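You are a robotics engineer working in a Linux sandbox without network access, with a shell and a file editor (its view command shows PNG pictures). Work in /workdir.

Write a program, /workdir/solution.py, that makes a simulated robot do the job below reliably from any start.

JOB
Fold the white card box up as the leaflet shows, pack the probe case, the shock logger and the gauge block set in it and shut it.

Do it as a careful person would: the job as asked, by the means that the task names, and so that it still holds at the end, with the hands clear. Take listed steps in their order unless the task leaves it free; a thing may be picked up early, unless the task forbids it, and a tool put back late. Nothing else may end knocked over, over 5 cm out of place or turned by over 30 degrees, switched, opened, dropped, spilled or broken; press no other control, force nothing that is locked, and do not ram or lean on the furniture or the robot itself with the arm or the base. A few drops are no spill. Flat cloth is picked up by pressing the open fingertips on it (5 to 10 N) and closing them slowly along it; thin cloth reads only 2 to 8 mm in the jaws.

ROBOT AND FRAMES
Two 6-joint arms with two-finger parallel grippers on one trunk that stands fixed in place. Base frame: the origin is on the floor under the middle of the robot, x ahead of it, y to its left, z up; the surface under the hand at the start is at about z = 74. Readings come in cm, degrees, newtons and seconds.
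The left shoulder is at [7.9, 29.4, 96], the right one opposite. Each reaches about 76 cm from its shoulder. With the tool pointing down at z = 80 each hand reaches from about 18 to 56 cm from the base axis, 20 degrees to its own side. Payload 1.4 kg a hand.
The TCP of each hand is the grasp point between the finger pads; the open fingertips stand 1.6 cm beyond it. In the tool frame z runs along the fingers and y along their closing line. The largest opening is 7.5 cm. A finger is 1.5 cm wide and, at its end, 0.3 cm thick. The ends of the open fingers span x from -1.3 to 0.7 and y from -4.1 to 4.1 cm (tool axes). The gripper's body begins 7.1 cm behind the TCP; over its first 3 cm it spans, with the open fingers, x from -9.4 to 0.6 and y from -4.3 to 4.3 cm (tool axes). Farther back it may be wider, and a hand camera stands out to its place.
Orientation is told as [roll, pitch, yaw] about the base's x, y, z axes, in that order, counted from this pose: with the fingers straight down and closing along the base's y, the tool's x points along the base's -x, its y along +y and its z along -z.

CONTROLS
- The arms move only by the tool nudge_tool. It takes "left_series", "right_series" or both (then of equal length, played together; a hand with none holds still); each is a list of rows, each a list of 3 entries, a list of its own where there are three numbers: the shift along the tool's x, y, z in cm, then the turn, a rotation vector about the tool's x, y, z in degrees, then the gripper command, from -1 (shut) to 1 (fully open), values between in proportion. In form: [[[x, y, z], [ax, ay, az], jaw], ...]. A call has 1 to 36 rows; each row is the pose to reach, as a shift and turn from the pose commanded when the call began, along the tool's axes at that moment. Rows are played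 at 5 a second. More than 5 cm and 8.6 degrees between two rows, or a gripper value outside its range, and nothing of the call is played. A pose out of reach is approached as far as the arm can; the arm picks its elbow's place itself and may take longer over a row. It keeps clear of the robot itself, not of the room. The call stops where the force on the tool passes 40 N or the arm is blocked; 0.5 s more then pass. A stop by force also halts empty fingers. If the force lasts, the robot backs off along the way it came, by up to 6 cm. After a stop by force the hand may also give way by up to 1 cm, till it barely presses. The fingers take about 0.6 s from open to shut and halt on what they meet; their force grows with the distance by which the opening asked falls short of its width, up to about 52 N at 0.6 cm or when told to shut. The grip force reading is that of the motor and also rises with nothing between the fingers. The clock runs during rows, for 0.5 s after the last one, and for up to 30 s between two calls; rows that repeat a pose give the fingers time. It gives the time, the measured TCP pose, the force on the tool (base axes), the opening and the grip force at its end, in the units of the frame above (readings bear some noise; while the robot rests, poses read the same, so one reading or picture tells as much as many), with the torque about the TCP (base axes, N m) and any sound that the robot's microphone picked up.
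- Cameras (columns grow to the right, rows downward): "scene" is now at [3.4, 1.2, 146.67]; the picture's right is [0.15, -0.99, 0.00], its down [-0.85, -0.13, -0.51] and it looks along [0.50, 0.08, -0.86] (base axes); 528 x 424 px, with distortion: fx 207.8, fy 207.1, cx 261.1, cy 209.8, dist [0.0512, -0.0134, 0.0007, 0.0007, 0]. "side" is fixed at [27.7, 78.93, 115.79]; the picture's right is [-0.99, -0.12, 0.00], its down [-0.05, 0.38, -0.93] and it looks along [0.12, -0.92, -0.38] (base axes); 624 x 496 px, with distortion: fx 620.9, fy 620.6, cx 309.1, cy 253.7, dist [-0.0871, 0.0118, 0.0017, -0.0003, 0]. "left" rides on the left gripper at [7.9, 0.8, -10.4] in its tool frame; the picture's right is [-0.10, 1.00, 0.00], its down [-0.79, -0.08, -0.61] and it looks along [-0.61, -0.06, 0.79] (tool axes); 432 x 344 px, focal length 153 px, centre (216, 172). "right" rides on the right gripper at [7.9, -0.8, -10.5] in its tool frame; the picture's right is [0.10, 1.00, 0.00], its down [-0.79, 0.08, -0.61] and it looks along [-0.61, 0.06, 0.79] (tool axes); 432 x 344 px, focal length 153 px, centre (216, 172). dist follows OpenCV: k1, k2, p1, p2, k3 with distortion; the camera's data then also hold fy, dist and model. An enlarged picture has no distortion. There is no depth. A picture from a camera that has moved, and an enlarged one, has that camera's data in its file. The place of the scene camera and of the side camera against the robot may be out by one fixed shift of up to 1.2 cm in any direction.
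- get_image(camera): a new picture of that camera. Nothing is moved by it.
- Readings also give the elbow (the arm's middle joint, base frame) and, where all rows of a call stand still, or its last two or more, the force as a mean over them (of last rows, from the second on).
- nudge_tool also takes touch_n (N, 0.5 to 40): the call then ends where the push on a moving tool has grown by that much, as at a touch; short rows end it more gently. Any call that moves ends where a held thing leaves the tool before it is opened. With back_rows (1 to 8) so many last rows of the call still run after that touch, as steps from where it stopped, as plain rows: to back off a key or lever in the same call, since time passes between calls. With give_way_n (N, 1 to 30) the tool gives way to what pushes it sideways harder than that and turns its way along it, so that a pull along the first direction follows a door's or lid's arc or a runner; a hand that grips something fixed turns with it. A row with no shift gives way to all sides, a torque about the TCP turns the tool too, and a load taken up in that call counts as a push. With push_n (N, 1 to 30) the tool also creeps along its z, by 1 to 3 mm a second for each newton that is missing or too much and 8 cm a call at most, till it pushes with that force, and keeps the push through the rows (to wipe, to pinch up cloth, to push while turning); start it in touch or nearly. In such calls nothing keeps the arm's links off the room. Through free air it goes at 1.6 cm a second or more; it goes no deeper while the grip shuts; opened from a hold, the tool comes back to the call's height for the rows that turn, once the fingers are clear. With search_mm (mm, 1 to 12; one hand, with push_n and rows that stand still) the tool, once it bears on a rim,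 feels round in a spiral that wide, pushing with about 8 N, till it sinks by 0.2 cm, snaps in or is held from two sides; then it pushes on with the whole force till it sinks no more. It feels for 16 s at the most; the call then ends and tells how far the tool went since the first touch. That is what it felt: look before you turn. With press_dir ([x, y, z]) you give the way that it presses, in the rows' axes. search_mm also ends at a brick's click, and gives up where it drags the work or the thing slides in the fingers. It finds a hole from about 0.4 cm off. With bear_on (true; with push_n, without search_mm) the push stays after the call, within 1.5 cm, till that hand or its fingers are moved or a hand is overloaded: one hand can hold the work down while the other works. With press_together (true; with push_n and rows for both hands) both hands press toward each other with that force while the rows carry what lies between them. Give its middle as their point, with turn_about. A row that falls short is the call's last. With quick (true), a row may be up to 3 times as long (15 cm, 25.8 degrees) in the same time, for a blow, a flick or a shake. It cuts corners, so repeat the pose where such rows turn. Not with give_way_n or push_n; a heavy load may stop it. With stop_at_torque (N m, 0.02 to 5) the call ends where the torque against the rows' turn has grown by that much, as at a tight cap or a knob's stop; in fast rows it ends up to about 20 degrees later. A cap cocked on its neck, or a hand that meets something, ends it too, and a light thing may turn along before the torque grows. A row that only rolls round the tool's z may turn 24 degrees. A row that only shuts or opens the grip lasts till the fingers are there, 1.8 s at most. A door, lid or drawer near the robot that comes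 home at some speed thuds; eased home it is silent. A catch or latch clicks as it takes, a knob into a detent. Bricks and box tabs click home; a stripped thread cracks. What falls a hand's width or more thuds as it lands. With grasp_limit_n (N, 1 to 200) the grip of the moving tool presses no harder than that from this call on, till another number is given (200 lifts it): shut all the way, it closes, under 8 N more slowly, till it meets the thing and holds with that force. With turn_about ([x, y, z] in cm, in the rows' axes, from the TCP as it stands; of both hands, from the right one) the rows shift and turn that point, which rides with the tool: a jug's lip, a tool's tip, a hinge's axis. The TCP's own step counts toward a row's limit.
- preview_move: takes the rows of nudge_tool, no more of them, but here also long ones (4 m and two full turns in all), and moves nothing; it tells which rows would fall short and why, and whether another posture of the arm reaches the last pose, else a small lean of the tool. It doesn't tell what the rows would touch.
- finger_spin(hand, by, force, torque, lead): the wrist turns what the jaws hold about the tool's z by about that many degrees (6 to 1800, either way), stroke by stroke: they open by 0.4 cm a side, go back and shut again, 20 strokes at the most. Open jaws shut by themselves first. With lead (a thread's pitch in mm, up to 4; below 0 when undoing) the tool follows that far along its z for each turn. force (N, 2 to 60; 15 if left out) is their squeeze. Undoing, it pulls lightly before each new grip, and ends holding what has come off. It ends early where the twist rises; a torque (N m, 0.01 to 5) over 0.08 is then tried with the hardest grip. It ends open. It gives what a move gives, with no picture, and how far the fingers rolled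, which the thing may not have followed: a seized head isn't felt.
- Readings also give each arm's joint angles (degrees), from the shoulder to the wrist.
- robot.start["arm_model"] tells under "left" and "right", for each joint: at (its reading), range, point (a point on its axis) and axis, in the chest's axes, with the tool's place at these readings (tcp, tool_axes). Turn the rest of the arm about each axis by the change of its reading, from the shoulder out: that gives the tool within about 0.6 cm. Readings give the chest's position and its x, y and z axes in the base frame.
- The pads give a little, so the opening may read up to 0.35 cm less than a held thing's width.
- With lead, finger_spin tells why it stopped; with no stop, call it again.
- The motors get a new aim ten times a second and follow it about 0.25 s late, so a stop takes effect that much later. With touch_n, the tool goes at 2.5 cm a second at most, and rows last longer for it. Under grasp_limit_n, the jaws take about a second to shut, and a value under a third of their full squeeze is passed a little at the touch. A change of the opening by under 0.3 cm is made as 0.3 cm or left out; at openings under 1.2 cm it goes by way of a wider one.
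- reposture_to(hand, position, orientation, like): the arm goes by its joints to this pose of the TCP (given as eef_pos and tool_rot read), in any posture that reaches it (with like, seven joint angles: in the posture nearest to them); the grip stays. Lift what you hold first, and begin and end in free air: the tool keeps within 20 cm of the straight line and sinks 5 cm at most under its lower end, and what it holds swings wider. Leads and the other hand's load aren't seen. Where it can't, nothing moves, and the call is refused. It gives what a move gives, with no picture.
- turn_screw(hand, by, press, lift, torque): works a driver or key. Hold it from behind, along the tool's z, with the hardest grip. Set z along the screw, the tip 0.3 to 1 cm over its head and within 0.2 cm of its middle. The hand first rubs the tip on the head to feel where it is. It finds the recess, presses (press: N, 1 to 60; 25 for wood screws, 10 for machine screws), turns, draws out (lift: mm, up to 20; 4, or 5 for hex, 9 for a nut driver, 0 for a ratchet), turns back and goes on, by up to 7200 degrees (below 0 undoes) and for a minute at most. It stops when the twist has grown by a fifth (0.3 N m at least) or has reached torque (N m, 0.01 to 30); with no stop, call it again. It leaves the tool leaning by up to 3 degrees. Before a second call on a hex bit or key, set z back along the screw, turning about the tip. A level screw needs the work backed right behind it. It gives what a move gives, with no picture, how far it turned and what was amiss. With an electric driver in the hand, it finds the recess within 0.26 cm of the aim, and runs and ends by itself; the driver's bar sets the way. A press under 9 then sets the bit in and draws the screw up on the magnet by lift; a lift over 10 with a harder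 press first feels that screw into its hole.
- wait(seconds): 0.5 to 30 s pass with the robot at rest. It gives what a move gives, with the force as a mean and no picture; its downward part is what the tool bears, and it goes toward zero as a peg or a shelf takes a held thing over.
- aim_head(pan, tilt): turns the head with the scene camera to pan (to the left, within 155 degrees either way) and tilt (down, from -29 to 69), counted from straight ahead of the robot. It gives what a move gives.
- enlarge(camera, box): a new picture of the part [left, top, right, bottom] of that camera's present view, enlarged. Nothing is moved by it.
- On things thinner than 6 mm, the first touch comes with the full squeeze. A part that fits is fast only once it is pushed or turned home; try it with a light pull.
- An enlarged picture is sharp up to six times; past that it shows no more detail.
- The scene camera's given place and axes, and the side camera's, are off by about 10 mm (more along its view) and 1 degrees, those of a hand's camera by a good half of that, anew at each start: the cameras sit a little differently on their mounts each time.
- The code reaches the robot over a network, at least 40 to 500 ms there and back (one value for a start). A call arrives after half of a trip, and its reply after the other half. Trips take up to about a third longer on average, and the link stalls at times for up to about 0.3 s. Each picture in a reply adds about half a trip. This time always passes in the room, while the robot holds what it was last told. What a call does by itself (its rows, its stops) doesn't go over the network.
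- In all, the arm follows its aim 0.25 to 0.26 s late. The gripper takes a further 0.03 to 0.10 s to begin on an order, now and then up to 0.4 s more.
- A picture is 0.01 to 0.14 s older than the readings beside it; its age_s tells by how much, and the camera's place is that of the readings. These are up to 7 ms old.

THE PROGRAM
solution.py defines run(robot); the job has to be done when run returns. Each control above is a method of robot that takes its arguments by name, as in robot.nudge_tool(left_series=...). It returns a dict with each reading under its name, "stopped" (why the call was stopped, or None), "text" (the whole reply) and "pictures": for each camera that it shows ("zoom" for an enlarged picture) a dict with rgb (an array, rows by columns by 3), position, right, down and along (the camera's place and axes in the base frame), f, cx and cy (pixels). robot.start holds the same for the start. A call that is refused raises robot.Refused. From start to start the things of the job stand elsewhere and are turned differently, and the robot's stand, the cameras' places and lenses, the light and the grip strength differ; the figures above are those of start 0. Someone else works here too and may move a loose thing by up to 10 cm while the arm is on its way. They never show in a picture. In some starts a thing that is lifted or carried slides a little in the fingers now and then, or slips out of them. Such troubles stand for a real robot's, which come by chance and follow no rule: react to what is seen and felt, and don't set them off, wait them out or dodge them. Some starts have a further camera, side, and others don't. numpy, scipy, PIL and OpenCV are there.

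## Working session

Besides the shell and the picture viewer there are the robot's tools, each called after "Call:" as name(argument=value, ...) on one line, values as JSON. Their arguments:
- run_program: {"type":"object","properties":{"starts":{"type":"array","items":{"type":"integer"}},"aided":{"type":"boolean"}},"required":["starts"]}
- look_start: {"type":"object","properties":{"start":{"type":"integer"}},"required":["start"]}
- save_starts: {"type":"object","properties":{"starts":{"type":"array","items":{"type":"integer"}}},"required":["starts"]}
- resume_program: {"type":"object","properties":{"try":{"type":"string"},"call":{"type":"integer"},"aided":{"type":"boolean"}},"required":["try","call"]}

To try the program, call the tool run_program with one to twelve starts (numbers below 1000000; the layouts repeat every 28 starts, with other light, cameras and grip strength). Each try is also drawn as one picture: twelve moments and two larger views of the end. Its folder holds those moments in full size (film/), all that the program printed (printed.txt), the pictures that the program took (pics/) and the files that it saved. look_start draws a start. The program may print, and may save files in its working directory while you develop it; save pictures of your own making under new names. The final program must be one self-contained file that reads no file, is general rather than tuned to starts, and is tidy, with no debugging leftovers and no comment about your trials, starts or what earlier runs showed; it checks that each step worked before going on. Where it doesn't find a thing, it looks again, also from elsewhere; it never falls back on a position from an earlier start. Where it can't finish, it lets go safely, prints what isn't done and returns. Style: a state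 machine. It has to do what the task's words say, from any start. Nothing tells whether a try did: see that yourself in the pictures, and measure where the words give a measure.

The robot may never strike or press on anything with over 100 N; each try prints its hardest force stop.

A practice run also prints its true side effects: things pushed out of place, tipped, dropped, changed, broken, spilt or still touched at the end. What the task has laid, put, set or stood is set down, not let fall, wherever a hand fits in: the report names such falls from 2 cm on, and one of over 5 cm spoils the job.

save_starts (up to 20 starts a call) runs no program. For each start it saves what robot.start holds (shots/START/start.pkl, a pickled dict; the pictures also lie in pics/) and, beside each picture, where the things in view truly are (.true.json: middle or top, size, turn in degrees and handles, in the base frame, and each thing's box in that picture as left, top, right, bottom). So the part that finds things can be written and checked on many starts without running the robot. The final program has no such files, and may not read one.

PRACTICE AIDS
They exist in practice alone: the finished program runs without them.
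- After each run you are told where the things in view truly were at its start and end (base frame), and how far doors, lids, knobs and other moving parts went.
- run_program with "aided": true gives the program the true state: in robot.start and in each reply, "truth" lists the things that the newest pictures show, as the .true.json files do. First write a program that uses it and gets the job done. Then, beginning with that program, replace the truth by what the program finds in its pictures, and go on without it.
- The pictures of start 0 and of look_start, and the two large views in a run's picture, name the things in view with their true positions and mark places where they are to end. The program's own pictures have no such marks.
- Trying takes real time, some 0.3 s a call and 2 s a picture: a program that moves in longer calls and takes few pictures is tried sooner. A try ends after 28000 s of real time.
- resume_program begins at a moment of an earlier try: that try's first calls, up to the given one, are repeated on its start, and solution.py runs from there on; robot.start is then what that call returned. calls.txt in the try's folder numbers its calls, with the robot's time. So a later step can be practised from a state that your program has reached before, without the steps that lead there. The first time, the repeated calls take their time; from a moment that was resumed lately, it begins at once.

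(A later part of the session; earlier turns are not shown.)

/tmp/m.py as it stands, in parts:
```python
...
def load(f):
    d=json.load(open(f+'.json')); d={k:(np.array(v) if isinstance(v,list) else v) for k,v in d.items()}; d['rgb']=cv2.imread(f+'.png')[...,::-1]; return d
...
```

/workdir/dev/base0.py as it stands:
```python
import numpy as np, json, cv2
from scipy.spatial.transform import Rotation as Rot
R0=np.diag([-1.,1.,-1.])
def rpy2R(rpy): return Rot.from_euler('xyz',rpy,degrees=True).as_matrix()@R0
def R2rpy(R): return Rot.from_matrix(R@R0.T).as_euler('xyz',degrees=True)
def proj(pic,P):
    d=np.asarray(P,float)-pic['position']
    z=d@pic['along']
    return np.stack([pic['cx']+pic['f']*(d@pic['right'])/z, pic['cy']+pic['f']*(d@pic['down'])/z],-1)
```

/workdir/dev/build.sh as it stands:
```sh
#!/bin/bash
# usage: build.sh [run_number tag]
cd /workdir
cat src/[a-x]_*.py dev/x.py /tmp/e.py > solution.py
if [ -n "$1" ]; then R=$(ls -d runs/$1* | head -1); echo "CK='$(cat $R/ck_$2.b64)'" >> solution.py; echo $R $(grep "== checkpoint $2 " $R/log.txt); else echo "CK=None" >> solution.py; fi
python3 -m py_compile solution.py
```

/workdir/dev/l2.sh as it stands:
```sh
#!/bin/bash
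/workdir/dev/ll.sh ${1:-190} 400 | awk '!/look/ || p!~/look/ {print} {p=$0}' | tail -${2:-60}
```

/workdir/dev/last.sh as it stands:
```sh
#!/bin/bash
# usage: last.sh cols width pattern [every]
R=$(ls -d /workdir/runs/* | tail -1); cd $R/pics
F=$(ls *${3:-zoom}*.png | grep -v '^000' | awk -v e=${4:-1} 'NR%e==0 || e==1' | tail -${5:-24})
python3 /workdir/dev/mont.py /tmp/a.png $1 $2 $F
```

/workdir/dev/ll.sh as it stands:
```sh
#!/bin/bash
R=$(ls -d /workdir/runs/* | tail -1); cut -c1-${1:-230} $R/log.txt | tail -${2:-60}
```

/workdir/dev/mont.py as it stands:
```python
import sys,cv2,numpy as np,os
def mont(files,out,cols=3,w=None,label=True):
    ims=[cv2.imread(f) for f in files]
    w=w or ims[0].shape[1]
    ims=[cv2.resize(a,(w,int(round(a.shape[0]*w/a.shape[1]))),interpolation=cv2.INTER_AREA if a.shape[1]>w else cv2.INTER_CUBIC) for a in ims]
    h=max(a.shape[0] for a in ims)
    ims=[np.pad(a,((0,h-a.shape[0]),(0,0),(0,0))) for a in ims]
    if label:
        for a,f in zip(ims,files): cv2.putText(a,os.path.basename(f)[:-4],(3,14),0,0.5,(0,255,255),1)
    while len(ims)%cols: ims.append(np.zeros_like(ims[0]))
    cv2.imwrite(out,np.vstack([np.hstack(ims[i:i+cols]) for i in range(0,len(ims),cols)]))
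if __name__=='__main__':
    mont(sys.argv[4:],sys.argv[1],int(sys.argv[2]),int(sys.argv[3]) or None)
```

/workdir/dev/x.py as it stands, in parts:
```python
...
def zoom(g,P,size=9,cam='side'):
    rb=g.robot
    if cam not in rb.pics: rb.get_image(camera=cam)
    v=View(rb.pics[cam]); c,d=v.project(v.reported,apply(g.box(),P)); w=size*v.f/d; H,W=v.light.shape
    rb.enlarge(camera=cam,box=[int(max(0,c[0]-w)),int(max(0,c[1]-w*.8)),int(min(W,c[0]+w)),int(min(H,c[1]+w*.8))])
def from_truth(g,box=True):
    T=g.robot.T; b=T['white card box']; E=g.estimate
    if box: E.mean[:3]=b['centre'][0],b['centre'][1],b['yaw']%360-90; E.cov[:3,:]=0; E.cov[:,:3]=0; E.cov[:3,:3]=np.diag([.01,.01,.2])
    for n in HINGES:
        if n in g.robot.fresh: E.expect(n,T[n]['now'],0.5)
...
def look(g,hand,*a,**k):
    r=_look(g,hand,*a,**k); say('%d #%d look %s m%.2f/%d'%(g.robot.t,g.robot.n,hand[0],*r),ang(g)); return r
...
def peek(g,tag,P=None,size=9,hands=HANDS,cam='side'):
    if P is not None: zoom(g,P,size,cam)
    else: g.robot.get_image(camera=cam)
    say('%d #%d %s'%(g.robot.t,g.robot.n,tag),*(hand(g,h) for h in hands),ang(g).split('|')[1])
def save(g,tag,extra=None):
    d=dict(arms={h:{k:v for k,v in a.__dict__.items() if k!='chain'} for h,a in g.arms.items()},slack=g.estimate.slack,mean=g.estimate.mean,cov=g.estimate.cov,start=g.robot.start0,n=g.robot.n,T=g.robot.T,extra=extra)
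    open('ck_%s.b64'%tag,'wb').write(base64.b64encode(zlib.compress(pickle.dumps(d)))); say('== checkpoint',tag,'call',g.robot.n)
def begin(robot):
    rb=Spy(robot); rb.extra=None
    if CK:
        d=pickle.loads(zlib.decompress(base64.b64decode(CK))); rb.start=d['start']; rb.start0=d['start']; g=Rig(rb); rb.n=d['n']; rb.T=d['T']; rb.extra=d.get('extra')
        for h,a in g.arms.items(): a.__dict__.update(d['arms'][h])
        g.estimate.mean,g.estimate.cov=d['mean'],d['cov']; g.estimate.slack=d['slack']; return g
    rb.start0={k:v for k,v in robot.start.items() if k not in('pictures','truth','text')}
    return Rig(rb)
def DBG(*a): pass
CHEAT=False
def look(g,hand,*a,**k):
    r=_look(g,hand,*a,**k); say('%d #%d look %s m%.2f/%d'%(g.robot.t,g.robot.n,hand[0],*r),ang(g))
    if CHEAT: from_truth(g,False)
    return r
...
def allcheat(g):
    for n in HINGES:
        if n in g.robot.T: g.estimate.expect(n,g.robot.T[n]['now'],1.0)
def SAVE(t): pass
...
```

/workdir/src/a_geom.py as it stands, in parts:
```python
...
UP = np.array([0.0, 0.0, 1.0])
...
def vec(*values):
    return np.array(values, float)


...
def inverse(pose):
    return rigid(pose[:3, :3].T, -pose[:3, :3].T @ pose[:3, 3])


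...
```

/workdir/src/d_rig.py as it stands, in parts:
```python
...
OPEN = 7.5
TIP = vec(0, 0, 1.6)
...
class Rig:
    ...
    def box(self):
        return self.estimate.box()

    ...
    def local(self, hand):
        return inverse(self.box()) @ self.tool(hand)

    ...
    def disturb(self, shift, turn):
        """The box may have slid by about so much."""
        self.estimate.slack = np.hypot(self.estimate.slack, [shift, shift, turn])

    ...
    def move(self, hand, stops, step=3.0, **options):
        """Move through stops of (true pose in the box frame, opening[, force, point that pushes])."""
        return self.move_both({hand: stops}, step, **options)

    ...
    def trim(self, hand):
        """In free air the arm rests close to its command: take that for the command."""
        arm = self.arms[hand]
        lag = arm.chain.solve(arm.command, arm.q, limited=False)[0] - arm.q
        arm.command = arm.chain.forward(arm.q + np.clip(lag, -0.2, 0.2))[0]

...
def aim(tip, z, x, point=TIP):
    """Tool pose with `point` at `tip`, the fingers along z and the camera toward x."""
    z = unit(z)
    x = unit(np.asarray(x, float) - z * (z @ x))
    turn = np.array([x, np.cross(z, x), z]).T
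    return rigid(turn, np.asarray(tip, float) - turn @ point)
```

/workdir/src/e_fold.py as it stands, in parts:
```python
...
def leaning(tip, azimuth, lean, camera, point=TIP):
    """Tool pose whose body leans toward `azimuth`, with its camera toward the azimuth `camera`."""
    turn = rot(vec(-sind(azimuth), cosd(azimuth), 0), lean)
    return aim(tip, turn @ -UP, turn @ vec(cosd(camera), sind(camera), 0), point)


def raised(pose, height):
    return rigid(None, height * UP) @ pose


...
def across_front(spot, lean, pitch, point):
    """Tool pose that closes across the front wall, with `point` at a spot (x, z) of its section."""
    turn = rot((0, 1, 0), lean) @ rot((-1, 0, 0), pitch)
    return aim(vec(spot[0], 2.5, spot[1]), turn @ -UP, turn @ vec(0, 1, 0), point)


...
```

```bash
cd /workdir
cat > /tmp/e.py <<'E'
def park(g,h):
    L=g.local(h); g.move(h,[(raised(L,8),OPEN)])
    g.move(h,[(inverse(g.box())@aim([26,30 if h=='left' else -30,95],-UP,[-1,0,0]),OPEN)])
def run(robot):
    global DBG,CHEAT,SAVE
    g=begin(robot); rb=g.robot; CHEAT=True; allcheat(g)
    stop=rb.extra
    g.move('left',[(stop[0],3.2,vec(-4,0,0))]*3)
    low=raised(stop[0],-1.3)
    g.move('left',[(low,3.2,vec(-4,0,0))]*3)
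    for w in (1.3,0,3):
        g.move('left',[(low,w,vec(-3,0,0))]*4)
        peek(g,'w%.1f'%w,None,9,['left'])
    g.move('left',[(low,OPEN)]*4+[(raised(low,9),OPEN)],1.5)
    park(g,'right')
    rb.get_image(camera='scene'); from_truth(g); g.disturb(.3,1)
    zoom(g,vec(7,-5,1),3,'scene'); zoom(g,vec(7,5,1),3,'scene')
    save(g,'closed')
    p=leaning(vec(7.6,0,5.45),0,5,0)
    g.move('left',[(raised(p,4),3.0),(raised(p,1.5),3.0)]); g.trim('left'); g.look('left')
    for f in (0,5,10,15,20,25):
        g.move('left',[(p,3.0,-f*UP)]*2,0.6)
        peek(g,'f%d'%f,vec(8,0,5),4,['left'])
    g.move('left',[(raised(p,8),3.0)])
    peek(g,'free',vec(8,0,3),12,['left'])
    zoom(g,vec(7,-5,1),3,'scene'); zoom(g,vec(7,5,1),3,'scene')
    save(g,'pressed')
E
dev/build.sh 065 shut
```

```text
runs/065_start0 == checkpoint shut call 304
```

Call:
resume_program(try="065_start0", call=304, aided=true)

```text
start 0: the program ran to its end; ended at 600 s after 32 calls; force stops 0; side effects: none; picture: runs/068_start0/film.png
truly, at the start (base frame, cm): white card box middle [39.1, -13.5, 74.1], turned 180.0 degrees; probe case middle [40.9, 23.1, 75.4], turned -91.0 degrees; white card box inside top [39.1, -13.7, 74.3], turned 180.0 degrees; shock logger middle [33.2, 22.9, 75.4], turned -84.0 degrees; gauge block set middle [48.6, 23.4, 75.3], turned -86.0 degrees; white card box right front ear middle [27.6, -2.6, 74.1], turned to -0.0 degrees (shut 90.0, open 0.0); white card box right side middle [27.5, -13.4, 74.1], turned to 0.0 degrees (shut 90.0, open 0.0); white card box front wall middle [39.2, -2.9, 74.1], turned to -0.0 degrees (shut 90.0, open 0.0); white card box wall top middle [39.2, -0.1, 74.1], turned to -0.0 degrees (shut 90.0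, open 0.0); goods tray middle [40.9, 23.1, 74.5], turned -88.0 degrees; white card box inner wall middle [39.2, 2.7, 74.1], turned to 0.0 degrees (shut 90.0, open 0.0); white card box right back ear middle [27.4, -24.0, 74.1], turned to 0.0 degrees (shut 90.0, open 0.0); white card box back wall middle [39.0, -24.1, 74.1], turned to -0.0 degrees (shut 90.0, open 0.0); white card box left front ear middle [50.8, -2.8, 74.1], turned to -0.0 degrees (shut 90.0, open 0.0); white card box left side middle [50.7, -13.6, 74.1], turned to 0.0 degrees (shut 90.0, open 0.0); white card box right lid wing middle [28.3, -34.4, 74.1], turned to 0.0 degrees (shut 90.0, open 0.0)
truly, at the end (base frame, cm): white card box middle [39.3, -12.7, 74.2], turned -179.0 degrees; probe case middle [40.9, 23.1, 75.4], turned -91.0 degrees; white card box inside top [39.3, -12.9, 74.3], turned -179.0 degrees; shock logger middle [33.2, 22.9, 75.4], turned -84.0 degrees; gauge block set middle [48.6, 23.4, 75.3], turned -86.0 degrees; white card box wall top middle [39.1, -4.8, 79.2], turned to 70.3 degrees (shut 90.0, open 0.0); white card box inner wall middle [39.1, -5.3, 76.9], turned to 106.7 degrees (shut 90.0, open 0.0); white card box front wall middle [39.1, -4.5, 76.6], turned to 89.6 degrees (shut 90.0, open 0.0); white card box right front ear middle [32.8, -5.0, 76.7], turned to 89.6 degrees (shut 90.0, open 0.0); white card box right side middle [30.1, -12.9, 76.6], turned to 88.3 degrees (shut 90.0, open 0.0); white card box left side middle [48.5, -12.4, 76.6], turned to 88.3 degrees (shut 90.0, open 0.0); white card box right back ear middle [30.0, -23.5, 76.6], turned to -7.4 degrees (shut 90.0, open 0.0); white card box right lid wing middle [29.2, -34.0, 74.2], turned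 to 0.1 degrees (shut 90.0, open 0.0); white card box back wall middle [39.5, -23.3, 74.2], turned to -0.3 degrees (shut 90.0, open 0.0); white card box left back ear middle [49.3, -23.0, 76.6], turned to -11.1 degrees (shut 90.0, open 0.0); white card box lid middle [39.8, -33.4, 74.1], turned to 0.3 degrees (shut 90.0, open 0.0)
truly, parts that move: white card box right front ear turns from 90 (shut) to 0 (open) degrees: -0 at the start, -0 to 89.6 on the way, 89.6 at the end; white card box right side turns from 90 (shut) to 0 (open) degrees: 0 at the start, 0 to 89.2 on the way, 88.3 at the end; white card box front wall turns from 90 (shut) to 0 (open) degrees: -0 at the start, -0 to 90.5 on the way, 89.6 at the end; white card box wall top turns from 90 (shut) to 0 (open) degrees: -0 at the start, -0 to 87.6 on the way, 70.3 at the end; white card box inner wall turns from 90 (shut) to 0 (open) degrees: 0 at the start, 0 to 109 on the way, 106.7 at the end; white card box right back ear turns from 90 (shut) to 0 (open) degrees: 0 at the start, -7.5 to 0 on the way, -7.4 at the end; white card box back wall turns from 90 (shut) to 0 (open) degrees: -0 at the start, -0.3 to 0.2 on the way, -0.3 at the end; white card box left front ear turns from 90 (shut) to 0 (open) degrees: -0 at the start, -0 to -0 on the way, -0 at the end
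```

```bash
cd /workdir; dev/l2.sh 190 60 | sed 's/be[+-]=-[0-9]*//g'; dev/last.sh 4 400 zoom 1 12
```

```text
562 #308 w1.3 l tips [7.8 5.8 2.4] [6.2 5.7 2.4] w1.6 g26 F[3 0 6]  F=90 T=75(88) I=92(73) s+=89 fe+=90?  s-=89 fe-=90? 
564 #310 w0.0 l tips [7.8 5.8 2.4] [6.9 5.7 2.4] w0.9 g52 F[3 0 5]  F=90 T=71(88) I=109(73) s+=88 fe+=90?  s-=88 fe-=90? 
567 #312 w3.0 l tips [7.9 5.6 2.3] [4.9 5.3 2.4] w3.0 g1 F[3 0 3]  F=90 T=70(88) I=108(73) s+=88 fe+=90?  s-=88 fe-=90? 
== checkpoint closed call 318
581 #320 look l m0.43/40 box 39.5 -13.0 y91 t0 (+0.0 +0.0 +0)| F=90 T=70 I=108 s+=88 fe+=90  s-=88 fe-=90? 
583 #322 f0 l tips [ 7.5 -1.4  5.6] [7.5 1.7 5.6] w3.0 g0 F[1 1 0]  F=90 T=70 I=108 s+=88 fe+=90?  s-=88 fe-=90? 
585 #324 f5 l tips [ 7.5 -1.3  5.5] [7.5 1.7 5.6] w3.0 g0 F[0 0 6]  F=90 T=70 I=108 s+=88 fe+=90?  s-=88 fe-=90? 
588 #326 f10 l tips [ 7.5 -1.3  5.4] [7.5 1.8 5.5] w3.0 g0 F[ 0  1 11]  F=90 T=70 I=107 s+=88 fe+=90?  s-=88 fe-=90? 
590 #328 f15 l tips [ 7.5 -1.2  5.3] [7.5 1.9 5.4] w3.0 g0 F[ 0  1 15]  F=90 T=70 I=107 s+=88 fe+=90?  s-=88 fe-=90? 
592 #330 f20 l tips [ 7.5 -1.1  5.3] [7.5 1.9 5.3] w3.0 g0 F[-1  0 20]  F=90 T=71 I=107 s+=88 fe+=90?  s-=88 fe-=90? 
595 #332 f25 l tips [ 7.6 -1.   5.1] [7.7 2.1 5.1] w3.0 g0 F[-2 -1 25]  F=90 T=71 I=106 s+=88 fe+=90?  s-=88 fe-=90? 
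597 #334 free l tips [ 7.4 -1.5 13.4] [ 7.4  1.5 13.4] w3.0 g0 F[-5 -3  0]  F=90 T=70 I=107 s+=88 fe+=90?  s-=88 fe-=90? 
== checkpoint pressed call 336
```

View /tmp/a.png

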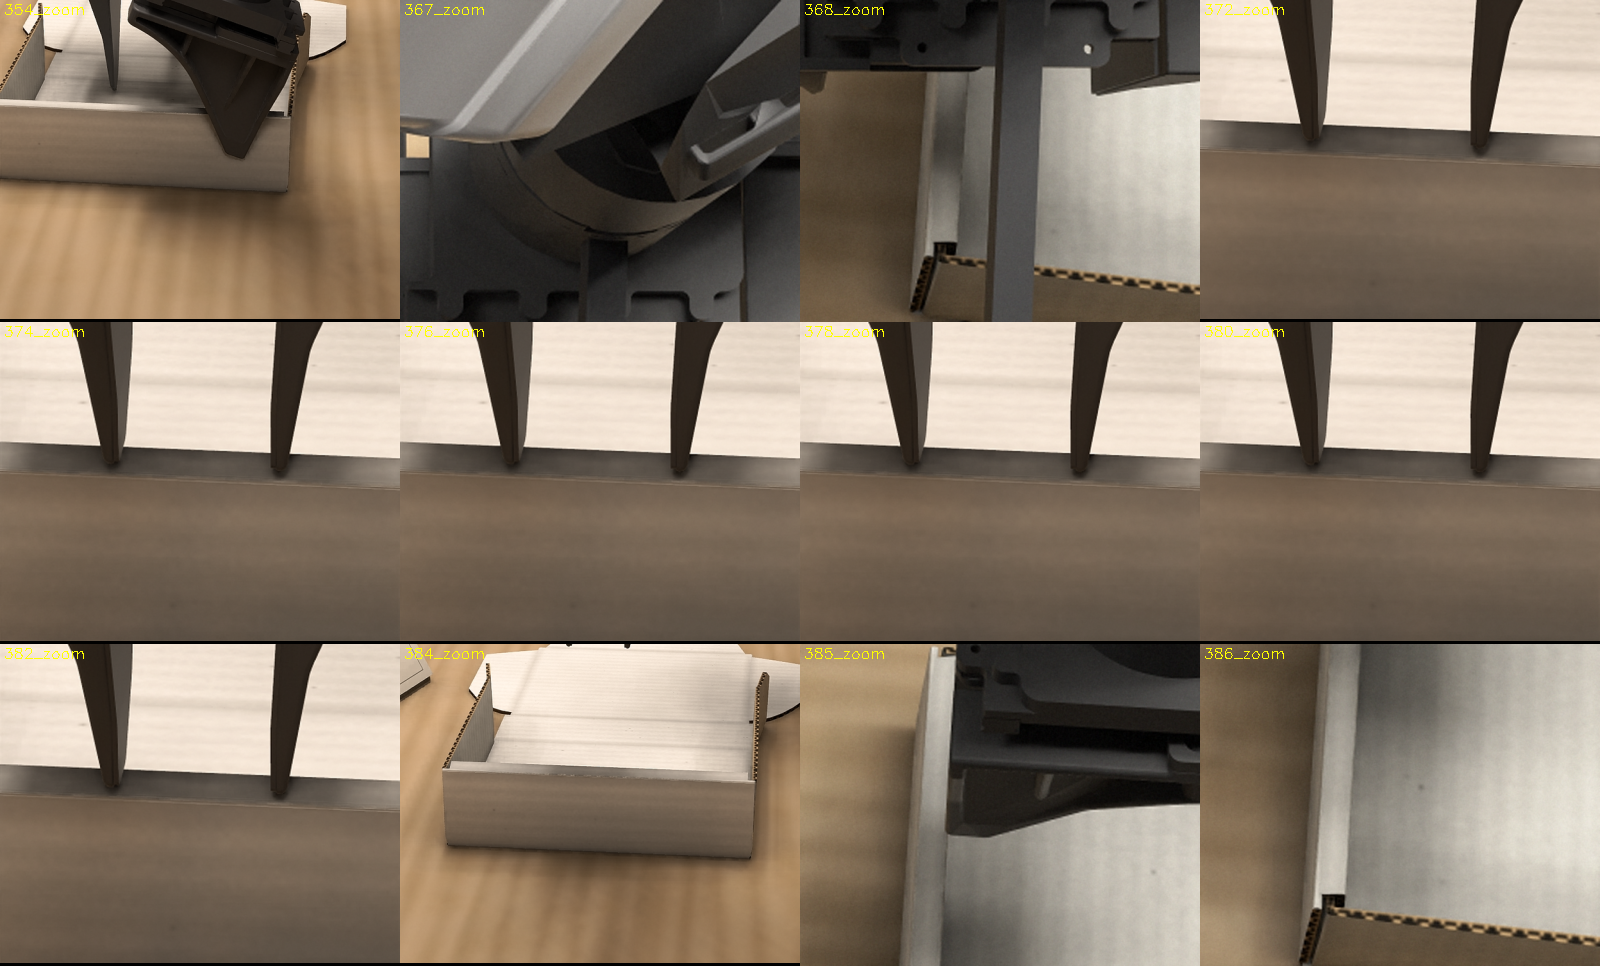

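```bash
cd /workdir; python3 - <<'E'
import json,glob
f=sorted(glob.glob('shots/0/pics/*scene*.true.json'))[0]
d=json.load(open(f))
d=d if isinstance(d,list) else d.get('things',d)
for t in d:
    if any(k in t['name'] for k in ('inner','wall top','front wall','inside')) or t['name']=='white card box': print(t)
import pickle,zlib,base64
c=pickle.loads(zlib.decompress(base64.b64decode(open('runs/068_start0/ck_closed.b64').read())))
for k in ('white card box','front','top','inner','inside'): print(c['T'].get(k))
E
ls runs/068_start0/pics | tail -5; ls dev start0
```

```text
{'name': 'white card box', 'centre': [39.1, -13.5, 74.1], 'size': [18.3, 16.3, 0.3], 'yaw': 180.0, 'tilt': 0, 'foot_top_z': [74.0, 74.3], 'box': [286, 213, 330, 258]}
{'name': 'white card box inside', 'top': [39.1, -13.7, 74.3], 'size': [15.6, 12.6], 'yaw': 180.0}
{'name': 'white card box front wall', 'centre': [39.2, -2.9, 74.1], 'moves': 'turns', 'axis': [1.0, -0.01, 0.0], 'pivot': [39.2, -5.3, 74.1], 'now': -0.0, 'shut_open': [90.0, 0.0], 'box': [272, 211, 288, 252]}
{'name': 'white card box wall top', 'centre': [39.2, -0.1, 74.1], 'moves': 'turns', 'axis': [1.0, -0.01, 0.0], 'pivot': [39.2, -0.4, 74.1], 'now': -0.0, 'shut_open': [90.0, 0.0], 'box': [271, 233, 275, 248]}
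{'name': 'white card box inner wall', 'centre': [39.2, 2.7, 74.1], 'handles': [[39.3, 4.3, 74.1]], 'moves': 'turns', 'axis': [1.0, -0.01, 0.0], 'pivot': [39.2, 0.3, 74.1], 'now': 0.0, 'shut_open': [90.0, 0.0], 'box': [258, 207, 273, 248]}
{'name': 'white card box', 'centre': [39.5, -13.0, 74.1], 'size': [18.3, 16.3, 0.3], 'yaw': -179.0, 'tilt': 0, 'foot_top_z': [74.0, 74.3]}
{'name': 'white card box front wall', 'centre': [39.4, -4.9, 76.6], 'moves': 'turns', 'axis': [1.0, 0.02, 0.0], 'pivot': [39.4, -4.9, 74.1], 'now': 89.7, 'shut_open': [90.0, 0.0]}
{'name': 'white card box wall top', 'centre': [39.4, -5.2, 79.2], 'moves': 'turns', 'axis': [1.0, 0.02, 0.0], 'pivot': [39.4, -4.9, 79.1], 'now': 69.8, 'shut_open': [90.0, 0.0]}
{'name': 'white card box inner wall', 'centre': [39.4, -5.6, 76.9], 'handles': [[39.4, -5.7, 75.3]], 'moves': 'turns', 'axis': [1.0, 0.02, 0.0], 'pivot': [39.4, -5.5, 79.3], 'now': 108.1, 'shut_open': [90.0, 0.0]}
{'name': 'white card box inside', 'top': [39.5, -13.2, 74.3], 'size': [15.6, 12.6], 'yaw': -179.0}
384_zoom.png
385_zoom.json
385_zoom.png
386_zoom.json
386_zoom.png
dev:
base0.py
build.sh
l2.sh
last.sh
lib.py
ll.sh
mont.py
old_break.py
vis.py
vtest.py
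x.py

start0:
pics
```

```bash
cd /workdir; grep -ih "sound\|thud\|heard\|micro" runs/*/log.txt runs/*/printed.txt 2>/dev/null | sort | uniq -c | head; cat > /tmp/e.py <<'E'
def run(robot):
    global DBG,CHEAT,SAVE
    g=begin(robot); rb=g.robot; CHEAT=True; allcheat(g)
    P=lambda z,lean=0: across_front((7.8,z),lean,20,TIP)
    g.move('left',[(P(9),4),(P(6.5),4)]); g.trim('left'); g.look('left')
    g.move('left',[(P(1.2),4)]*2,1.5)
    for n in (4,7,10,14,20,14,10,7,4,2):
        g.move('left',[(P(1.2),0)]*8,grasp_limit_n=n)
        peek(g,'n%d'%n,None,9,['left'])
    for n in (10,25):
      for lean in (4,-4,-8,0):
        g.move('left',[(P(1.2,lean),0)]*3,grasp_limit_n=n)
        peek(g,'n%d l%d'%(n,lean),None,9,['left'])
    g.move('left',[(P(1.2),4)]*4+[(P(9),4)],1.5,grasp_limit_n=200)
    peek(g,'free',None,12,['left'])
E
dev/build.sh 068 closed
```

```text
runs/068_start0 == checkpoint closed call 318
```

Call:
resume_program(try="068_start0", call=318, aided=true)

```text
start 0: the program ran to its end; ended at 632 s after 41 calls; force stops 0; side effects: none; picture: runs/069_start0/film.png
truly, at the start (base frame, cm): white card box middle [39.1, -13.5, 74.1], turned 180.0 degrees; probe case middle [40.9, 23.1, 75.4], turned -91.0 degrees; white card box inside top [39.1, -13.7, 74.3], turned 180.0 degrees; shock logger middle [33.2, 22.9, 75.4], turned -84.0 degrees; gauge block set middle [48.6, 23.4, 75.3], turned -86.0 degrees; white card box right front ear middle [27.6, -2.6, 74.1], turned to -0.0 degrees (shut 90.0, open 0.0); white card box right side middle [27.5, -13.4, 74.1], turned to 0.0 degrees (shut 90.0, open 0.0); white card box front wall middle [39.2, -2.9, 74.1], turned to -0.0 degrees (shut 90.0, open 0.0); white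 card box wall top middle [39.2, -0.1, 74.1], turned to -0.0 degrees (shut 90.0, open 0.0); goods tray middle [40.9, 23.1, 74.5], turned -88.0 degrees; white card box inner wall middle [39.2, 2.7, 74.1], turned to 0.0 degrees (shut 90.0, open 0.0); white card box right back ear middle [27.4, -24.0, 74.1], turned to 0.0 degrees (shut 90.0, open 0.0); white card box back wall middle [39.0, -24.1, 74.1], turned to -0.0 degrees (shut 90.0, open 0.0); white card box left front ear middle [50.8, -2.8, 74.1], turned to -0.0 degrees (shut 90.0, open 0.0); white card box left side middle [50.7, -13.6, 74.1], turned to 0.0 degrees (shut 90.0, open 0.0); white card box right lid wing middle [28.3, -34.4, 74.1], turned to 0.0 degrees (shut 90.0, open 0.0)
truly, at the end (base frame, cm): white card box middle [39.5, -13.5, 74.1], turned -179.0 degrees; probe case middle [40.9, 23.1, 75.4], turned -91.0 degrees; white card box inside top [39.5, -13.7, 74.3], turned -179.0 degrees; shock logger middle [33.2, 22.9, 75.4], turned -84.0 degrees; gauge block set middle [48.6, 23.4, 75.3], turned -86.0 degrees; white card box wall top middle [39.4, -5.7, 79.1], turned to 76.0 degrees (shut 90.0, open 0.0); white card box inner wall middle [39.4, -6.1, 76.8], turned to 102.9 degrees (shut 90.0, open 0.0); white card box right front ear middle [33.1, -5.8, 76.7], turned to 89.6 degrees (shut 90.0, open 0.0); white card box front wall middle [39.4, -5.4, 76.6], turned to 89.6 degrees (shut 90.0, open 0.0); white card box right side middle [30.3, -13.7, 76.6], turned to 88.6 degrees (shut 90.0, open 0.0); white card box left side middle [48.7, -13.4, 76.6], turned to 88.6 degrees (shut 90.0, open 0.0); white card box right back ear middle [30.1, -24.2, 76.6], turned to -7.4 degrees (shut 90.0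, open 0.0); white card box back wall middle [39.7, -24.2, 74.2], turned to 0.0 degrees (shut 90.0, open 0.0); white card box right lid wing middle [29.2, -34.7, 74.2], turned to 0.1 degrees (shut 90.0, open 0.0); white card box left back ear middle [49.4, -23.9, 76.6], turned to -11.1 degrees (shut 90.0, open 0.0); white card box lid middle [39.8, -34.3, 74.2], turned to -0.0 degrees (shut 90.0, open 0.0)
truly, parts that move: white card box right front ear turns from 90 (shut) to 0 (open) degrees: -0 at the start, -0 to 90 on the way, 89.6 at the end; white card box right side turns from 90 (shut) to 0 (open) degrees: 0 at the start, 0 to 89.2 on the way, 88.6 at the end; white card box front wall turns from 90 (shut) to 0 (open) degrees: -0 at the start, -0 to 90.5 on the way, 89.6 at the end; white card box wall top turns from 90 (shut) to 0 (open) degrees: -0 at the start, -0 to 87.6 on the way, 76 at the end; white card box inner wall turns from 90 (shut) to 0 (open) degrees: 0 at the start, 0 to 109.2 on the way, 102.9 at the end; white card box right back ear turns from 90 (shut) to 0 (open) degrees: 0 at the start, -7.5 to 0 on the way, -7.4 at the end; white card box back wall turns from 90 (shut) to 0 (open) degrees: -0 at the start, -1.6 to 3.3 on the way, 0 at the end; white card box left front ear turns from 90 (shut) to 0 (open) degrees: -0 at the start, -0 to -0 on the way, -0 at the end
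```

```bash
cd /workdir; dev/l2.sh 190 60 | sed 's/be[+-]=-[0-9]*//g'
```

```text
578 #320 look l m0.52/127 box 39.5 -13.0 y91 t0 (+0.3 -0.4 +0)| F=90 T=70 I=108 s+=88 fe+=90  s-=88 fe-=90? 
585 #323 n4 l tips [8.  2.3 0.9] [7.1 2.3 0.9] w0.9 g6 F[-1  0  0]  F=90 T=71 I=109 s+=88 fe+=90  s-=88 fe-=90? 
588 #325 n7 l tips [8.  2.3 0.9] [7.1 2.3 0.9] w0.9 g7 F[-1  0  0]  F=90 T=71 I=109 s+=88 fe+=90  s-=88 fe-=90? 
591 #327 n10 l tips [8.  2.3 0.9] [7.1 2.3 0.9] w0.9 g6 F[0 0 0]  F=90 T=71 I=109 s+=88 fe+=90  s-=88 fe-=90? 
594 #329 n14 l tips [8.  2.4 0.9] [7.1 2.4 0.9] w0.9 g15 F[0 0 0]  F=90 T=71 I=109 s+=88 fe+=90  s-=88 fe-=90? 
597 #331 n20 l tips [8.  2.3 0.9] [7.1 2.3 0.9] w0.9 g20 F[-1  0  0]  F=90 T=71 I=109 s+=88 fe+=90  s-=88 fe-=90? 
600 #333 n14 l tips [8.  2.4 0.9] [7.1 2.4 0.9] w0.9 g16 F[0 0 0]  F=90 T=71 I=109 s+=88 fe+=90  s-=88 fe-=90? 
603 #335 n10 l tips [8.  2.4 0.9] [7.1 2.4 0.9] w0.9 g12 F[0 0 0]  F=90 T=71 I=109 s+=88 fe+=90  s-=88 fe-=90? 
606 #337 n7 l tips [8.  2.4 0.9] [7.1 2.4 0.9] w0.9 g11 F[0 0 0]  F=90 T=71 I=109 s+=88 fe+=90  s-=88 fe-=90? 
609 #339 n4 l tips [8.  2.4 0.9] [7.1 2.4 0.9] w0.9 g6 F[0 0 0]  F=90 T=71 I=109 s+=88 fe+=90  s-=88 fe-=90? 
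612 #341 n2 l tips [8.  2.4 0.9] [7.1 2.4 0.9] w0.9 g6 F[0 0 0]  F=90 T=71 I=109 s+=88 fe+=90  s-=88 fe-=90? 
614 #343 n10 l4 l tips [8.  2.3 0.9] [7.1 2.3 0.9] w0.9 g6 F[-3 -2  1]  F=90 T=72 I=109 s+=88 fe+=90  s-=88 fe-=90? 
616 #345 n10 l-4 l tips [8.  2.5 1.2] [7.1 2.5 1.2] w0.9 g6 F[4 2 1]  F=90 T=73(70) I=107 s+=88 fe+=90  s-=88 fe-=90? 
617 #347 n10 l-8 l tips [8.  2.5 1.6] [7.1 2.5 1.5] w1.0 g9 F[3 1 2]  F=90 T=74(70) I=106 s+=88 fe+=90  s-=88 fe-=90? 
619 #349 n10 l0 l tips [8.1 2.3 0.9] [7.2 2.3 0.9] w0.9 g6 F[-2 -1  0]  F=90 T=74(70) I=106 s+=88 fe+=90  s-=88 fe-=90? 
621 #351 n25 l4 l tips [8.1 2.4 0.8] [7.2 2.4 0.9] w0.9 g24 F[-3 -2  0]  F=90 T=74(70) I=106 s+=88 fe+=90  s-=88 fe-=90? 
623 #353 n25 l-4 l tips [7.9 2.5 1.4] [7.1 2.5 1.4] w0.9 g23 F[3 1 0]  F=90 T=74(70) I=106 s+=89 fe+=90  s-=89 fe-=90? 
625 #355 n25 l-8 l tips [8.  2.4 1.9] [7.1 2.4 1.8] w0.9 g24 F[4 2 2]  F=90 T=75(70) I=105 B=3(0) s+=89 fe+=90  s-=89 fe-=90? 
627 #357 n25 l0 l tips [8.1 2.2 0.9] [7.3 2.3 0.9] w0.9 g24 F[-3 -2  0]  F=90 T=75(70) I=106 s+=89 fe+=90  s-=89 fe-=90? 
631 #359 free l tips [10.2  2.4  8.3] [6.2 2.4 8.3] w4.0 g0 F[ 2  2 -1]  F=90 T=76(70) I=103(108) s+=89 fe+=90  s-=89 fe-=90? 
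```

```bash
cd /workdir
cat > /tmp/e.py <<'E'
def run(robot):
    global DBG,CHEAT,SAVE
    g=begin(robot); rb=g.robot; CHEAT=True; allcheat(g)
    P=lambda z,lean=0: across_front((7.8,z),lean,20,TIP)
    g.move('left',[(P(9),4),(P(6.5),4)]); g.trim('left'); g.look('left')
    g.move('left',[(P(1.2),4)]*2,1.5)
    g.move('left',[(P(1.2),0)]*8,grasp_limit_n=10)
    for lean in (4,-4,-8,0):
        g.move('left',[(P(1.2,lean),0)]*3)
        peek(g,'l%d'%(lean),None,9,['left'])
    g.move('left',[(P(1.2),4)]*4+[(P(9),4)],1.5,grasp_limit_n=200)
    peek(g,'free',None,12,['left'])
    rb.get_image(camera='scene'); from_truth(g); g.disturb(.3,1)
    p=leaning(vec(7.6,0,5.4),0,5,0)
    g.move('left',[(raised(p,4),3.0),(raised(p,1.5),3.0)]); g.trim('left'); g.look('left')
    for f in (0,4,8,12,16,20,25):
        g.move('left',[(p,3.0,-f*UP)]*2,0.6)
        peek(g,'f%d'%f,None,4,['left'])
    g.move('left',[(raised(p,8),3.0)])
    peek(g,'free',vec(8,0,3),12,['left'])
    save(g,'pressed')
E
dev/build.sh 068 closed
```

```text
runs/068_start0 == checkpoint closed call 318
```

Call:
resume_program(try="068_start0", call=318, aided=true)

```text
start 0: the program ran to its end; ended at 619 s after 33 calls; force stops 0; side effects: none; picture: runs/070_start0/film.png
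truly, at the start (base frame, cm): white card box middle [39.1, -13.5, 74.1], turned 180.0 degrees; probe case middle [40.9, 23.1, 75.4], turned -91.0 degrees; white card box inside top [39.1, -13.7, 74.3], turned 180.0 degrees; shock logger middle [33.2, 22.9, 75.4], turned -84.0 degrees; gauge block set middle [48.6, 23.4, 75.3], turned -86.0 degrees; white card box right front ear middle [27.6, -2.6, 74.1], turned to -0.0 degrees (shut 90.0, open 0.0); white card box right side middle [27.5, -13.4, 74.1], turned to 0.0 degrees (shut 90.0, open 0.0); white card box front wall middle [39.2, -2.9, 74.1], turned to -0.0 degrees (shut 90.0, open 0.0); white card box wall top middle [39.2, -0.1, 74.1], turned to -0.0 degrees (shut 90.0, open 0.0); goods tray middle [40.9, 23.1, 74.5], turned -88.0 degrees; white card box inner wall middle [39.2, 2.7, 74.1], turned to 0.0 degrees (shut 90.0, open 0.0); white card box right back ear middle [27.4, -24.0, 74.1], turned to 0.0 degrees (shut 90.0, open 0.0); white card box back wall middle [39.0, -24.1, 74.1], turned to -0.0 degrees (shut 90.0, open 0.0); white card box left front ear middle [50.8, -2.8, 74.1], turned to -0.0 degrees (shut 90.0, open 0.0); white card box left side middle [50.7, -13.6, 74.1], turned to 0.0 degrees (shut 90.0, open 0.0); white card box right lid wing middle [28.3, -34.4, 74.1], turned to 0.0 degrees (shut 90.0, open 0.0)
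truly, at the end (base frame, cm): white card box middle [39.5, -13.1, 74.2], turned -179.0 degrees; probe case middle [40.9, 23.1, 75.4], turned -91.0 degrees; white card box inside top [39.5, -13.3, 74.3], turned -179.0 degrees; shock logger middle [33.2, 22.9, 75.4], turned -84.0 degrees; gauge block set middle [48.6, 23.4, 75.3], turned -86.0 degrees; white card box wall top middle [39.3, -5.3, 79.1], turned to 85.1 degrees (shut 90.0, open 0.0); white card box inner wall middle [39.3, -5.7, 76.7], turned to 94.0 degrees (shut 90.0, open 0.0); white card box front wall middle [39.3, -4.9, 76.6], turned to 89.4 degrees (shut 90.0, open 0.0); white card box left side middle [48.6, -12.9, 76.6], turned to 88.9 degrees (shut 90.0, open 0.0); white card box right side middle [30.3, -13.3, 76.6], turned to 88.9 degrees (shut 90.0, open 0.0); white card box right back ear middle [30.1, -23.9, 76.6], turned to -7.4 degrees (shut 90.0, open 0.0); white card box back wall middle [39.7, -23.8, 74.2], turned to -0.1 degrees (shut 90.0, open 0.0); white card box right lid wing middle [29.4, -34.4, 74.2], turned to 0.1 degrees (shut 90.0, open 0.0); white card box left back ear middle [49.4, -23.4, 76.6], turned to -11.1 degrees (shut 90.0, open 0.0); white card box lid middle [39.9, -33.9, 74.1], turned to 0.1 degrees (shut 90.0, open 0.0); white card box lid flap middle [40.1, -43.5, 74.2], turned to 0.0 degrees (shut 90.0, open 0.0)
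truly, parts that move: white card box right front ear turns from 90 (shut) to 0 (open) degrees: -0 at the start, -0 to 90 on the way, 89.6 at the end; white card box right side turns from 90 (shut) to 0 (open) degrees: 0 at the start, 0 to 88.9 on the way, 88.9 at the end; white card box front wall turns from 90 (shut) to 0 (open) degrees: -0 at the start, -0 to 90.5 on the way, 89.4 at the end; white card box wall top turns from 90 (shut) to 0 (open) degrees: -0 at the start, -0 to 85.1 on the way, 85.1 at the end; white card box inner wall turns from 90 (shut) to 0 (open) degrees: 0 at the start, 0 to 108.6 on the way, 94 at the end; white card box right back ear turns from 90 (shut) to 0 (open) degrees: 0 at the start, -7.4 to 0 on the way, -7.4 at the end; white card box back wall turns from 90 (shut) to 0 (open) degrees: -0 at the start, -1.7 to 2.8 on the way, -0.1 at the end; white card box left front ear turns from 90 (shut) to 0 (open) degrees: -0 at the start, -0 to -0 on the way, -0 at the end
```

```bash
cd /workdir; dev/l2.sh 190 60 | sed 's/be[+-]=-[0-9]*//g'
```

```text
578 #320 look l m0.53/129 box 39.5 -13.0 y91 t0 (+0.3 -0.3 +0)| F=90 T=70 I=108 s+=88 fe+=90  s-=88 fe-=90? 
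587 #324 l4 l tips [8.1 2.4 1. ] [7.2 2.4 1.1] w0.9 g18 F[-2 -2  1]  F=90 T=72 I=109 s+=88 fe+=90  s-=88 fe-=90? 
589 #326 l-4 l tips [8.  2.4 1.5] [7.1 2.4 1.4] w0.9 g18 F[3 2 2]  F=90 T=73 I=107 s+=88 fe+=90  s-=88 fe-=90? 
590 #328 l-8 l tips [8.1 2.5 1.9] [7.1 2.5 1.8] w0.9 g19 F[4 2 2]  F=90 T=74(70) I=106 B=3 s+=88 fe+=90  s-=88 fe-=90? 
592 #330 l0 l tips [8.1 2.3 1. ] [7.2 2.3 1. ] w0.9 g18 F[-3 -2  0]  F=90 T=74(70) I=106 s+=88 fe+=90  s-=88 fe-=90? 
596 #332 free l tips [10.   2.6  8.4] [6.  2.6 8.3] w4.0 g0 F[ 2  1 -2]  F=90 T=75(70) I=104(108) s+=88 fe+=90  s-=88 fe-=90? 
600 #335 look l m0.43/38 box 39.6 -13.3 y91 t0 (+0.0 +0.0 +0)| F=90 T=75 I=104 s+=88 fe+=90  s-=88 fe-=90? 
603 #337 f0 l tips [ 7.5 -1.5  5.7] [7.5 1.6 5.7] w3.1 g0 F[0 0 1]  F=90 T=77 I=102 s+=89 fe+=90  s-=89 fe-=90? 
   >> heard: click, click
605 #339 f4 l tips [ 7.5 -1.5  5.6] [7.5 1.6 5.6] w3.1 g0 F[1 1 5]  F=90 T=80(75) I=99(104) s+=89 fe+=90  s-=89 fe-=90? 
607 #341 f8 l tips [ 7.5 -1.4  5.5] [7.5 1.7 5.6] w3.1 g0 F[-3 -2 10]  F=90 T=80(75) I=98(104) s+=89 fe+=90  s-=89 fe-=90? 
609 #343 f12 l tips [ 7.5 -1.4  5.4] [7.5 1.7 5.5] w3.1 g0 F[ 1  1 14]  F=90 T=81(75) I=98(104) s+=89 fe+=90  s-=89 fe-=90? 
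611 #345 f16 l tips [ 7.5 -1.3  5.3] [7.5 1.8 5.4] w3.1 g0 F[ 0  0 17]  F=90 T=83(75) I=96(104) s+=89 fe+=90  s-=89 fe-=90? 
613 #347 f20 l tips [ 7.5 -1.3  5.3] [7.5 1.8 5.3] w3.1 g0 F[ 0  1 22]  F=89 T=85(75) I=94(104) s+=89 fe+=90  s-=89 fe-=90? 
616 #349 f25 l tips [ 7.7 -1.1  5.1] [7.7 2.  5.1] w3.1 g0 F[-1 -1 26]  F=89 T=85(75) I=94(104) s+=89 fe+=90  s-=89 fe-=90? 
618 #351 free l tips [ 7.4 -1.6 13.3] [ 7.4  1.5 13.3] w3.1 g0 F[3 2 0]  F=89 T=85(75) I=94(104) s+=89 fe+=90?  s-=89 fe-=90? 
== checkpoint pressed call 351
```

```bash
cd /workdir
python3 - <<'E'
import json,glob,numpy as np
seen=set()
for n in range(28):
    T={}
    for f in glob.glob('shots/%d/pics/*.true.json'%n):
        d=json.load(open(f)); d=d if isinstance(d,list) else d.get('things',d)
        for t in d: T[t['name']]=t
    b=T['white card box']; tr=T.get('goods tray')
    others=[k for k in T if not k.startswith('white card box') and k not in('goods tray','probe case','shock logger','gauge block set')]
    s='%2d box %5.1f %5.1f y%4.0f | tray %5.1f %5.1f y%4.0f %s|'%(n,*b['centre'][:2],(b['yaw']-90)%360,*tr['centre'][:2],tr['yaw']%180,tr['size'][:2] if n==0 else '')
    for k in others: s+=' %s %s y%.0f %s'%(k[:10],T[k].get('centre',T[k].get('top'))[:2],T[k].get('yaw',0),T[k].get('size') if n==0 else '')
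    s+=' side' if glob.glob('shots/%d/pics/*side*'%n) else ''
    print(s)
E
```

```text
 0 box  39.1 -13.5 y  90 | tray  40.9  23.1 y  92 [17.0, 25.0]| sideTraceback (most recent call last):
  File "<stdin>", line 10, in <module>
TypeError: 'NoneType' object is not subscriptable
```

```bash
cd /workdir; cat dev/vis.py dev/vtest.py dev/mont.py; cat dev/old_break.py | head -30; ls shots/0 shots/0/pics shots | head -60 | tr '\n' ' '
```

```text
import sys; sys.path.insert(0,'/workdir/dev')
from base0 import *
def load(f):
    d=json.load(open(f+'.json')); d={k:(np.array(v) if isinstance(v,list) else v) for k,v in d.items()}; d['rgb']=cv2.imread(f+'.png')[...,::-1]; return d
def ray(p,u,v): return p['along']+p['right']*(u-p['cx'])/p['f']+p['down']*(v-p['cy'])/p['f']
def ortho(p,O,ex,ey,xr,yr,s):
    X,Y=np.meshgrid(np.arange(xr[0],xr[1],1/s),np.arange(yr[0],yr[1],1/s))
    uv=proj(p,O+X[...,None]*ex+Y[...,None]*ey).astype(np.float32)
    im=cv2.remap(np.ascontiguousarray(p['rgb'][...,::-1]),uv[...,0],uv[...,1],cv2.INTER_CUBIC)
    return im
def grid(im,xr,yr,s,step=1):
    im=(255*(im/255.)**0.5).astype(np.uint8)
    for x in np.arange(np.ceil(xr[0]),xr[1],step):
        u=int(round((x-xr[0])*s)); im[:,u]=(im[:,u]*0.6+np.array([0,100,0])).astype(np.uint8); cv2.putText(im,'%d'%x,(u+1,10),0,0.35,(255,0,0),1)
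    for y in np.arange(np.ceil(yr[0]),yr[1],step):
        u=int(round((y-yr[0])*s)); im[u]=(im[u]*0.6+np.array([0,100,0])).astype(np.uint8); cv2.putText(im,'%d'%y,(1,u-1),0,0.35,(255,0,0),1)
    return im
if __name__=='__main__':
    d='/workdir/runs/004_start0/pics/'
    p=load(d+'009_zoom'); R=rpy2R([0.3,0.2,6.9]); P=np.array([35.86,-0.05,83.69])
    a=grid(ortho(p,P+R[:,1]*0.5,R[:,0],R[:,2],(-16,11),(-20,3),32),(-16,11),(-20,3),32)
    p=load(d+'015_zoom'); R=rpy2R([0.3,-0.4,-82.9]); P=np.array([36.18,0.02,84.22])
    b=grid(ortho(p,P+R[:,0]*0.6,R[:,1],R[:,2],(-9,9),(-20,3),32),(-9,9),(-20,3),32)
    cv2.imwrite('/tmp/a.png',np.hstack([a,b]))
import sys,json,pickle,glob,time
for f in ('a_geom','b_blank','c_vision'): exec(open('/workdir/src/%s.py'%f).read())
np.set_printoptions(precision=2,suppress=True,linewidth=200)
def loadpic(f):
    d=json.load(open(f+'.json')); d['rgb']=cv2.imread(f+'.png')[...,::-1]; return d
def free_view(pic):
    v=View(pic); v.source='scene'
    def locate(e):
        c=rigid(Rotation.from_rotvec(e[3:],degrees=True).as_matrix()@v.reported[:3,:3],v.reported[:3,3]+e[:3])
        return c,np.array([np.r_[a,0,0,0] for a in np.eye(3)]+[twist(c[:3,3],a)*np.pi/180 for a in np.eye(3)])
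    v.locate=locate; return v
def overlay(v,edges,k=2):
    im=cv2.resize(np.clip(v.rgb[...,::-1]*(0.6+0.4*v.usable[...,None]),0,255).astype(np.uint8),None,fx=k,fy=k,interpolation=cv2.INTER_CUBIC)
    if len(edges.names):
      for p,a in zip(edges.pixels,edges.agreement()):
        cv2.circle(im,tuple(np.round(((p+0.5)*k-0.5)*8).astype(int)),10,(0,200,0) if a>0.35 else (0,0,255),-1,cv2.LINE_AA,3)
    return im
import sys,cv2,numpy as np,os
def mont(files,out,cols=3,w=None,label=True):
    ims=[cv2.imread(f) for f in files]
    w=w or ims[0].shape[1]
    ims=[cv2.resize(a,(w,int(round(a.shape[0]*w/a.shape[1]))),interpolation=cv2.INTER_AREA if a.shape[1]>w else cv2.INTER_CUBIC) for a in ims]
    h=max(a.shape[0] for a in ims)
    ims=[np.pad(a,((0,h-a.shape[0]),(0,0),(0,0))) for a in ims]
    if label:
        for a,f in zip(ims,files): cv2.putText(a,os.path.basename(f)[:-4],(3,14),0,0.5,(0,255,255),1)
    while len(ims)%cols: ims.append(np.zeros_like(ims[0]))
    cv2.imwrite(out,np.vstack([np.hstack(ims[i:i+cols]) for i in range(0,len(ims),cols)]))
if __name__=='__main__':
    mont(sys.argv[4:],sys.argv[1],int(sys.argv[2]),int(sys.argv[3]) or None)
def break_front(rig, hand):
    """Take the raised inner wall and carry it inward, which folds the front wall's crease."""
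    def holding(front, hook, back=0.0):
        inner = panel_poses({**rig.estimate.angles(), "front": front, "top": 6.0, "inner": hook - 6})["inner"]
        return across_front(apply(inner, vec(INNER_X + 2.3 + back, 0, CARD / 2))[[0, 2]], 90 - front - hook, 40, TIP)

    first = rig.angle("front")
    start = max(rig.angle("top") + rig.angle("inner"), 52 - first)
    rig.move(hand, [(raised(holding(first, start, 5), 6), 4.6), (holding(first, start, 4.5), 4.6)], grasp_limit_n=200)
    rig.trim(hand)
    rig.look(hand)
    rig.move(hand, [(holding(first, start), 4.6)], 1.0)
    DBG(None, 'around')
    rig.move(hand, [(holding(first, start), 0)], grasp_limit_n=25)
    DBG(None, 'gripped')
    rig.move(hand, [(holding(front, hook), 0, 3 * vec(-sind(front), 0, cosd(front)))
                    for front, hook in ((15, 46), (30, 42), (45, 40), (60, 38), (72, 36))], 0.8)
    DBG(None, 'carried')
    rig.move(hand, [(holding(38, 32), 0)], 0.8)
    rig.move(hand, [(holding(38, 32), 4.6)] * 2 + [(holding(38, 32, 6), 4.6)], 1.5, grasp_limit_n=200)
    rig.disturb(0.3, 1)
    rig.look(hand, {"front": (0, 60)})


def roll_front(rig, hand):
    """Raise the front wall and roll its inner wall over the ears with one fingertip, backed by the other."""
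    def rolling(front, top, inner, low, off, push, press):
        poses = panel_poses({**rig.estimate.angles(), "front": front, "top": top, "inner": inner})
        spot = apply(poses["inner"], vec(INNER_X + 3.4, 0, 0))[[0, 2]]
        way = spot - apply(poses["front"], vec(FLOOR_X + low, 0, -off))[[0, 2]]
shots: 0 1 10 11 12 13 14 15 16 17 18 19 2 20 21 22 23 24 25 26 27 3 4 5 6 7 8 9  shots/0: pics start.pkl  shots/0/pics: 000_left.json 000_left.png 000_left.true.json 000_right.json 000_right.png 000_right.true.json 000_scene.json 000_scene.png 000_scene.true.json 000_side.json 000_side.png 000_side.true.json 
```

```bash
cd /workdir; python3 - <<'E'
import json,glob,numpy as np
for n in range(28):
    T={}
    for f in glob.glob('shots/%d/pics/*.true.json'%n):
        d=json.load(open(f)); d=d if isinstance(d,list) else d.get('things',d)
        for t in d: T[t['name']]=t
    b=T['white card box']; tr=T.get('goods tray')
    others=[k for k in T if not k.startswith('white card box') and k not in('goods tray','probe case','shock logger','gauge block set')]
    s='%2d box %5.1f %5.1f y%4.0f | tray %5.1f %5.1f y%4.0f|'%(n,*b['centre'][:2],(b['yaw']-90)%360,*tr['centre'][:2],tr['yaw']%180)
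    for k in others: t=T[k]; s+=' %s %s y%.0f'%(k[:10],(t.get('centre') or t.get('top') or [0,0])[:2],t.get('yaw',0))
    s+=' side' if glob.glob('shots/%d/pics/*side*'%n) else ''
    print(s)
    if n==1: print([T[k] for k in others])
E
cd shots; python3 ../dev/mont.py /tmp/a.png 4 400 $(for n in 1 2 3 4 5 6 7 8 9 10 11 12; do echo $n/pics/000_scene.png; done)
```

```text
 0 box  39.1 -13.5 y  90 | tray  40.9  23.1 y  92| sideTraceback (most recent call last):
  File "<stdin>", line 9, in <module>
TypeError: 'NoneType' object is not subscriptable
```

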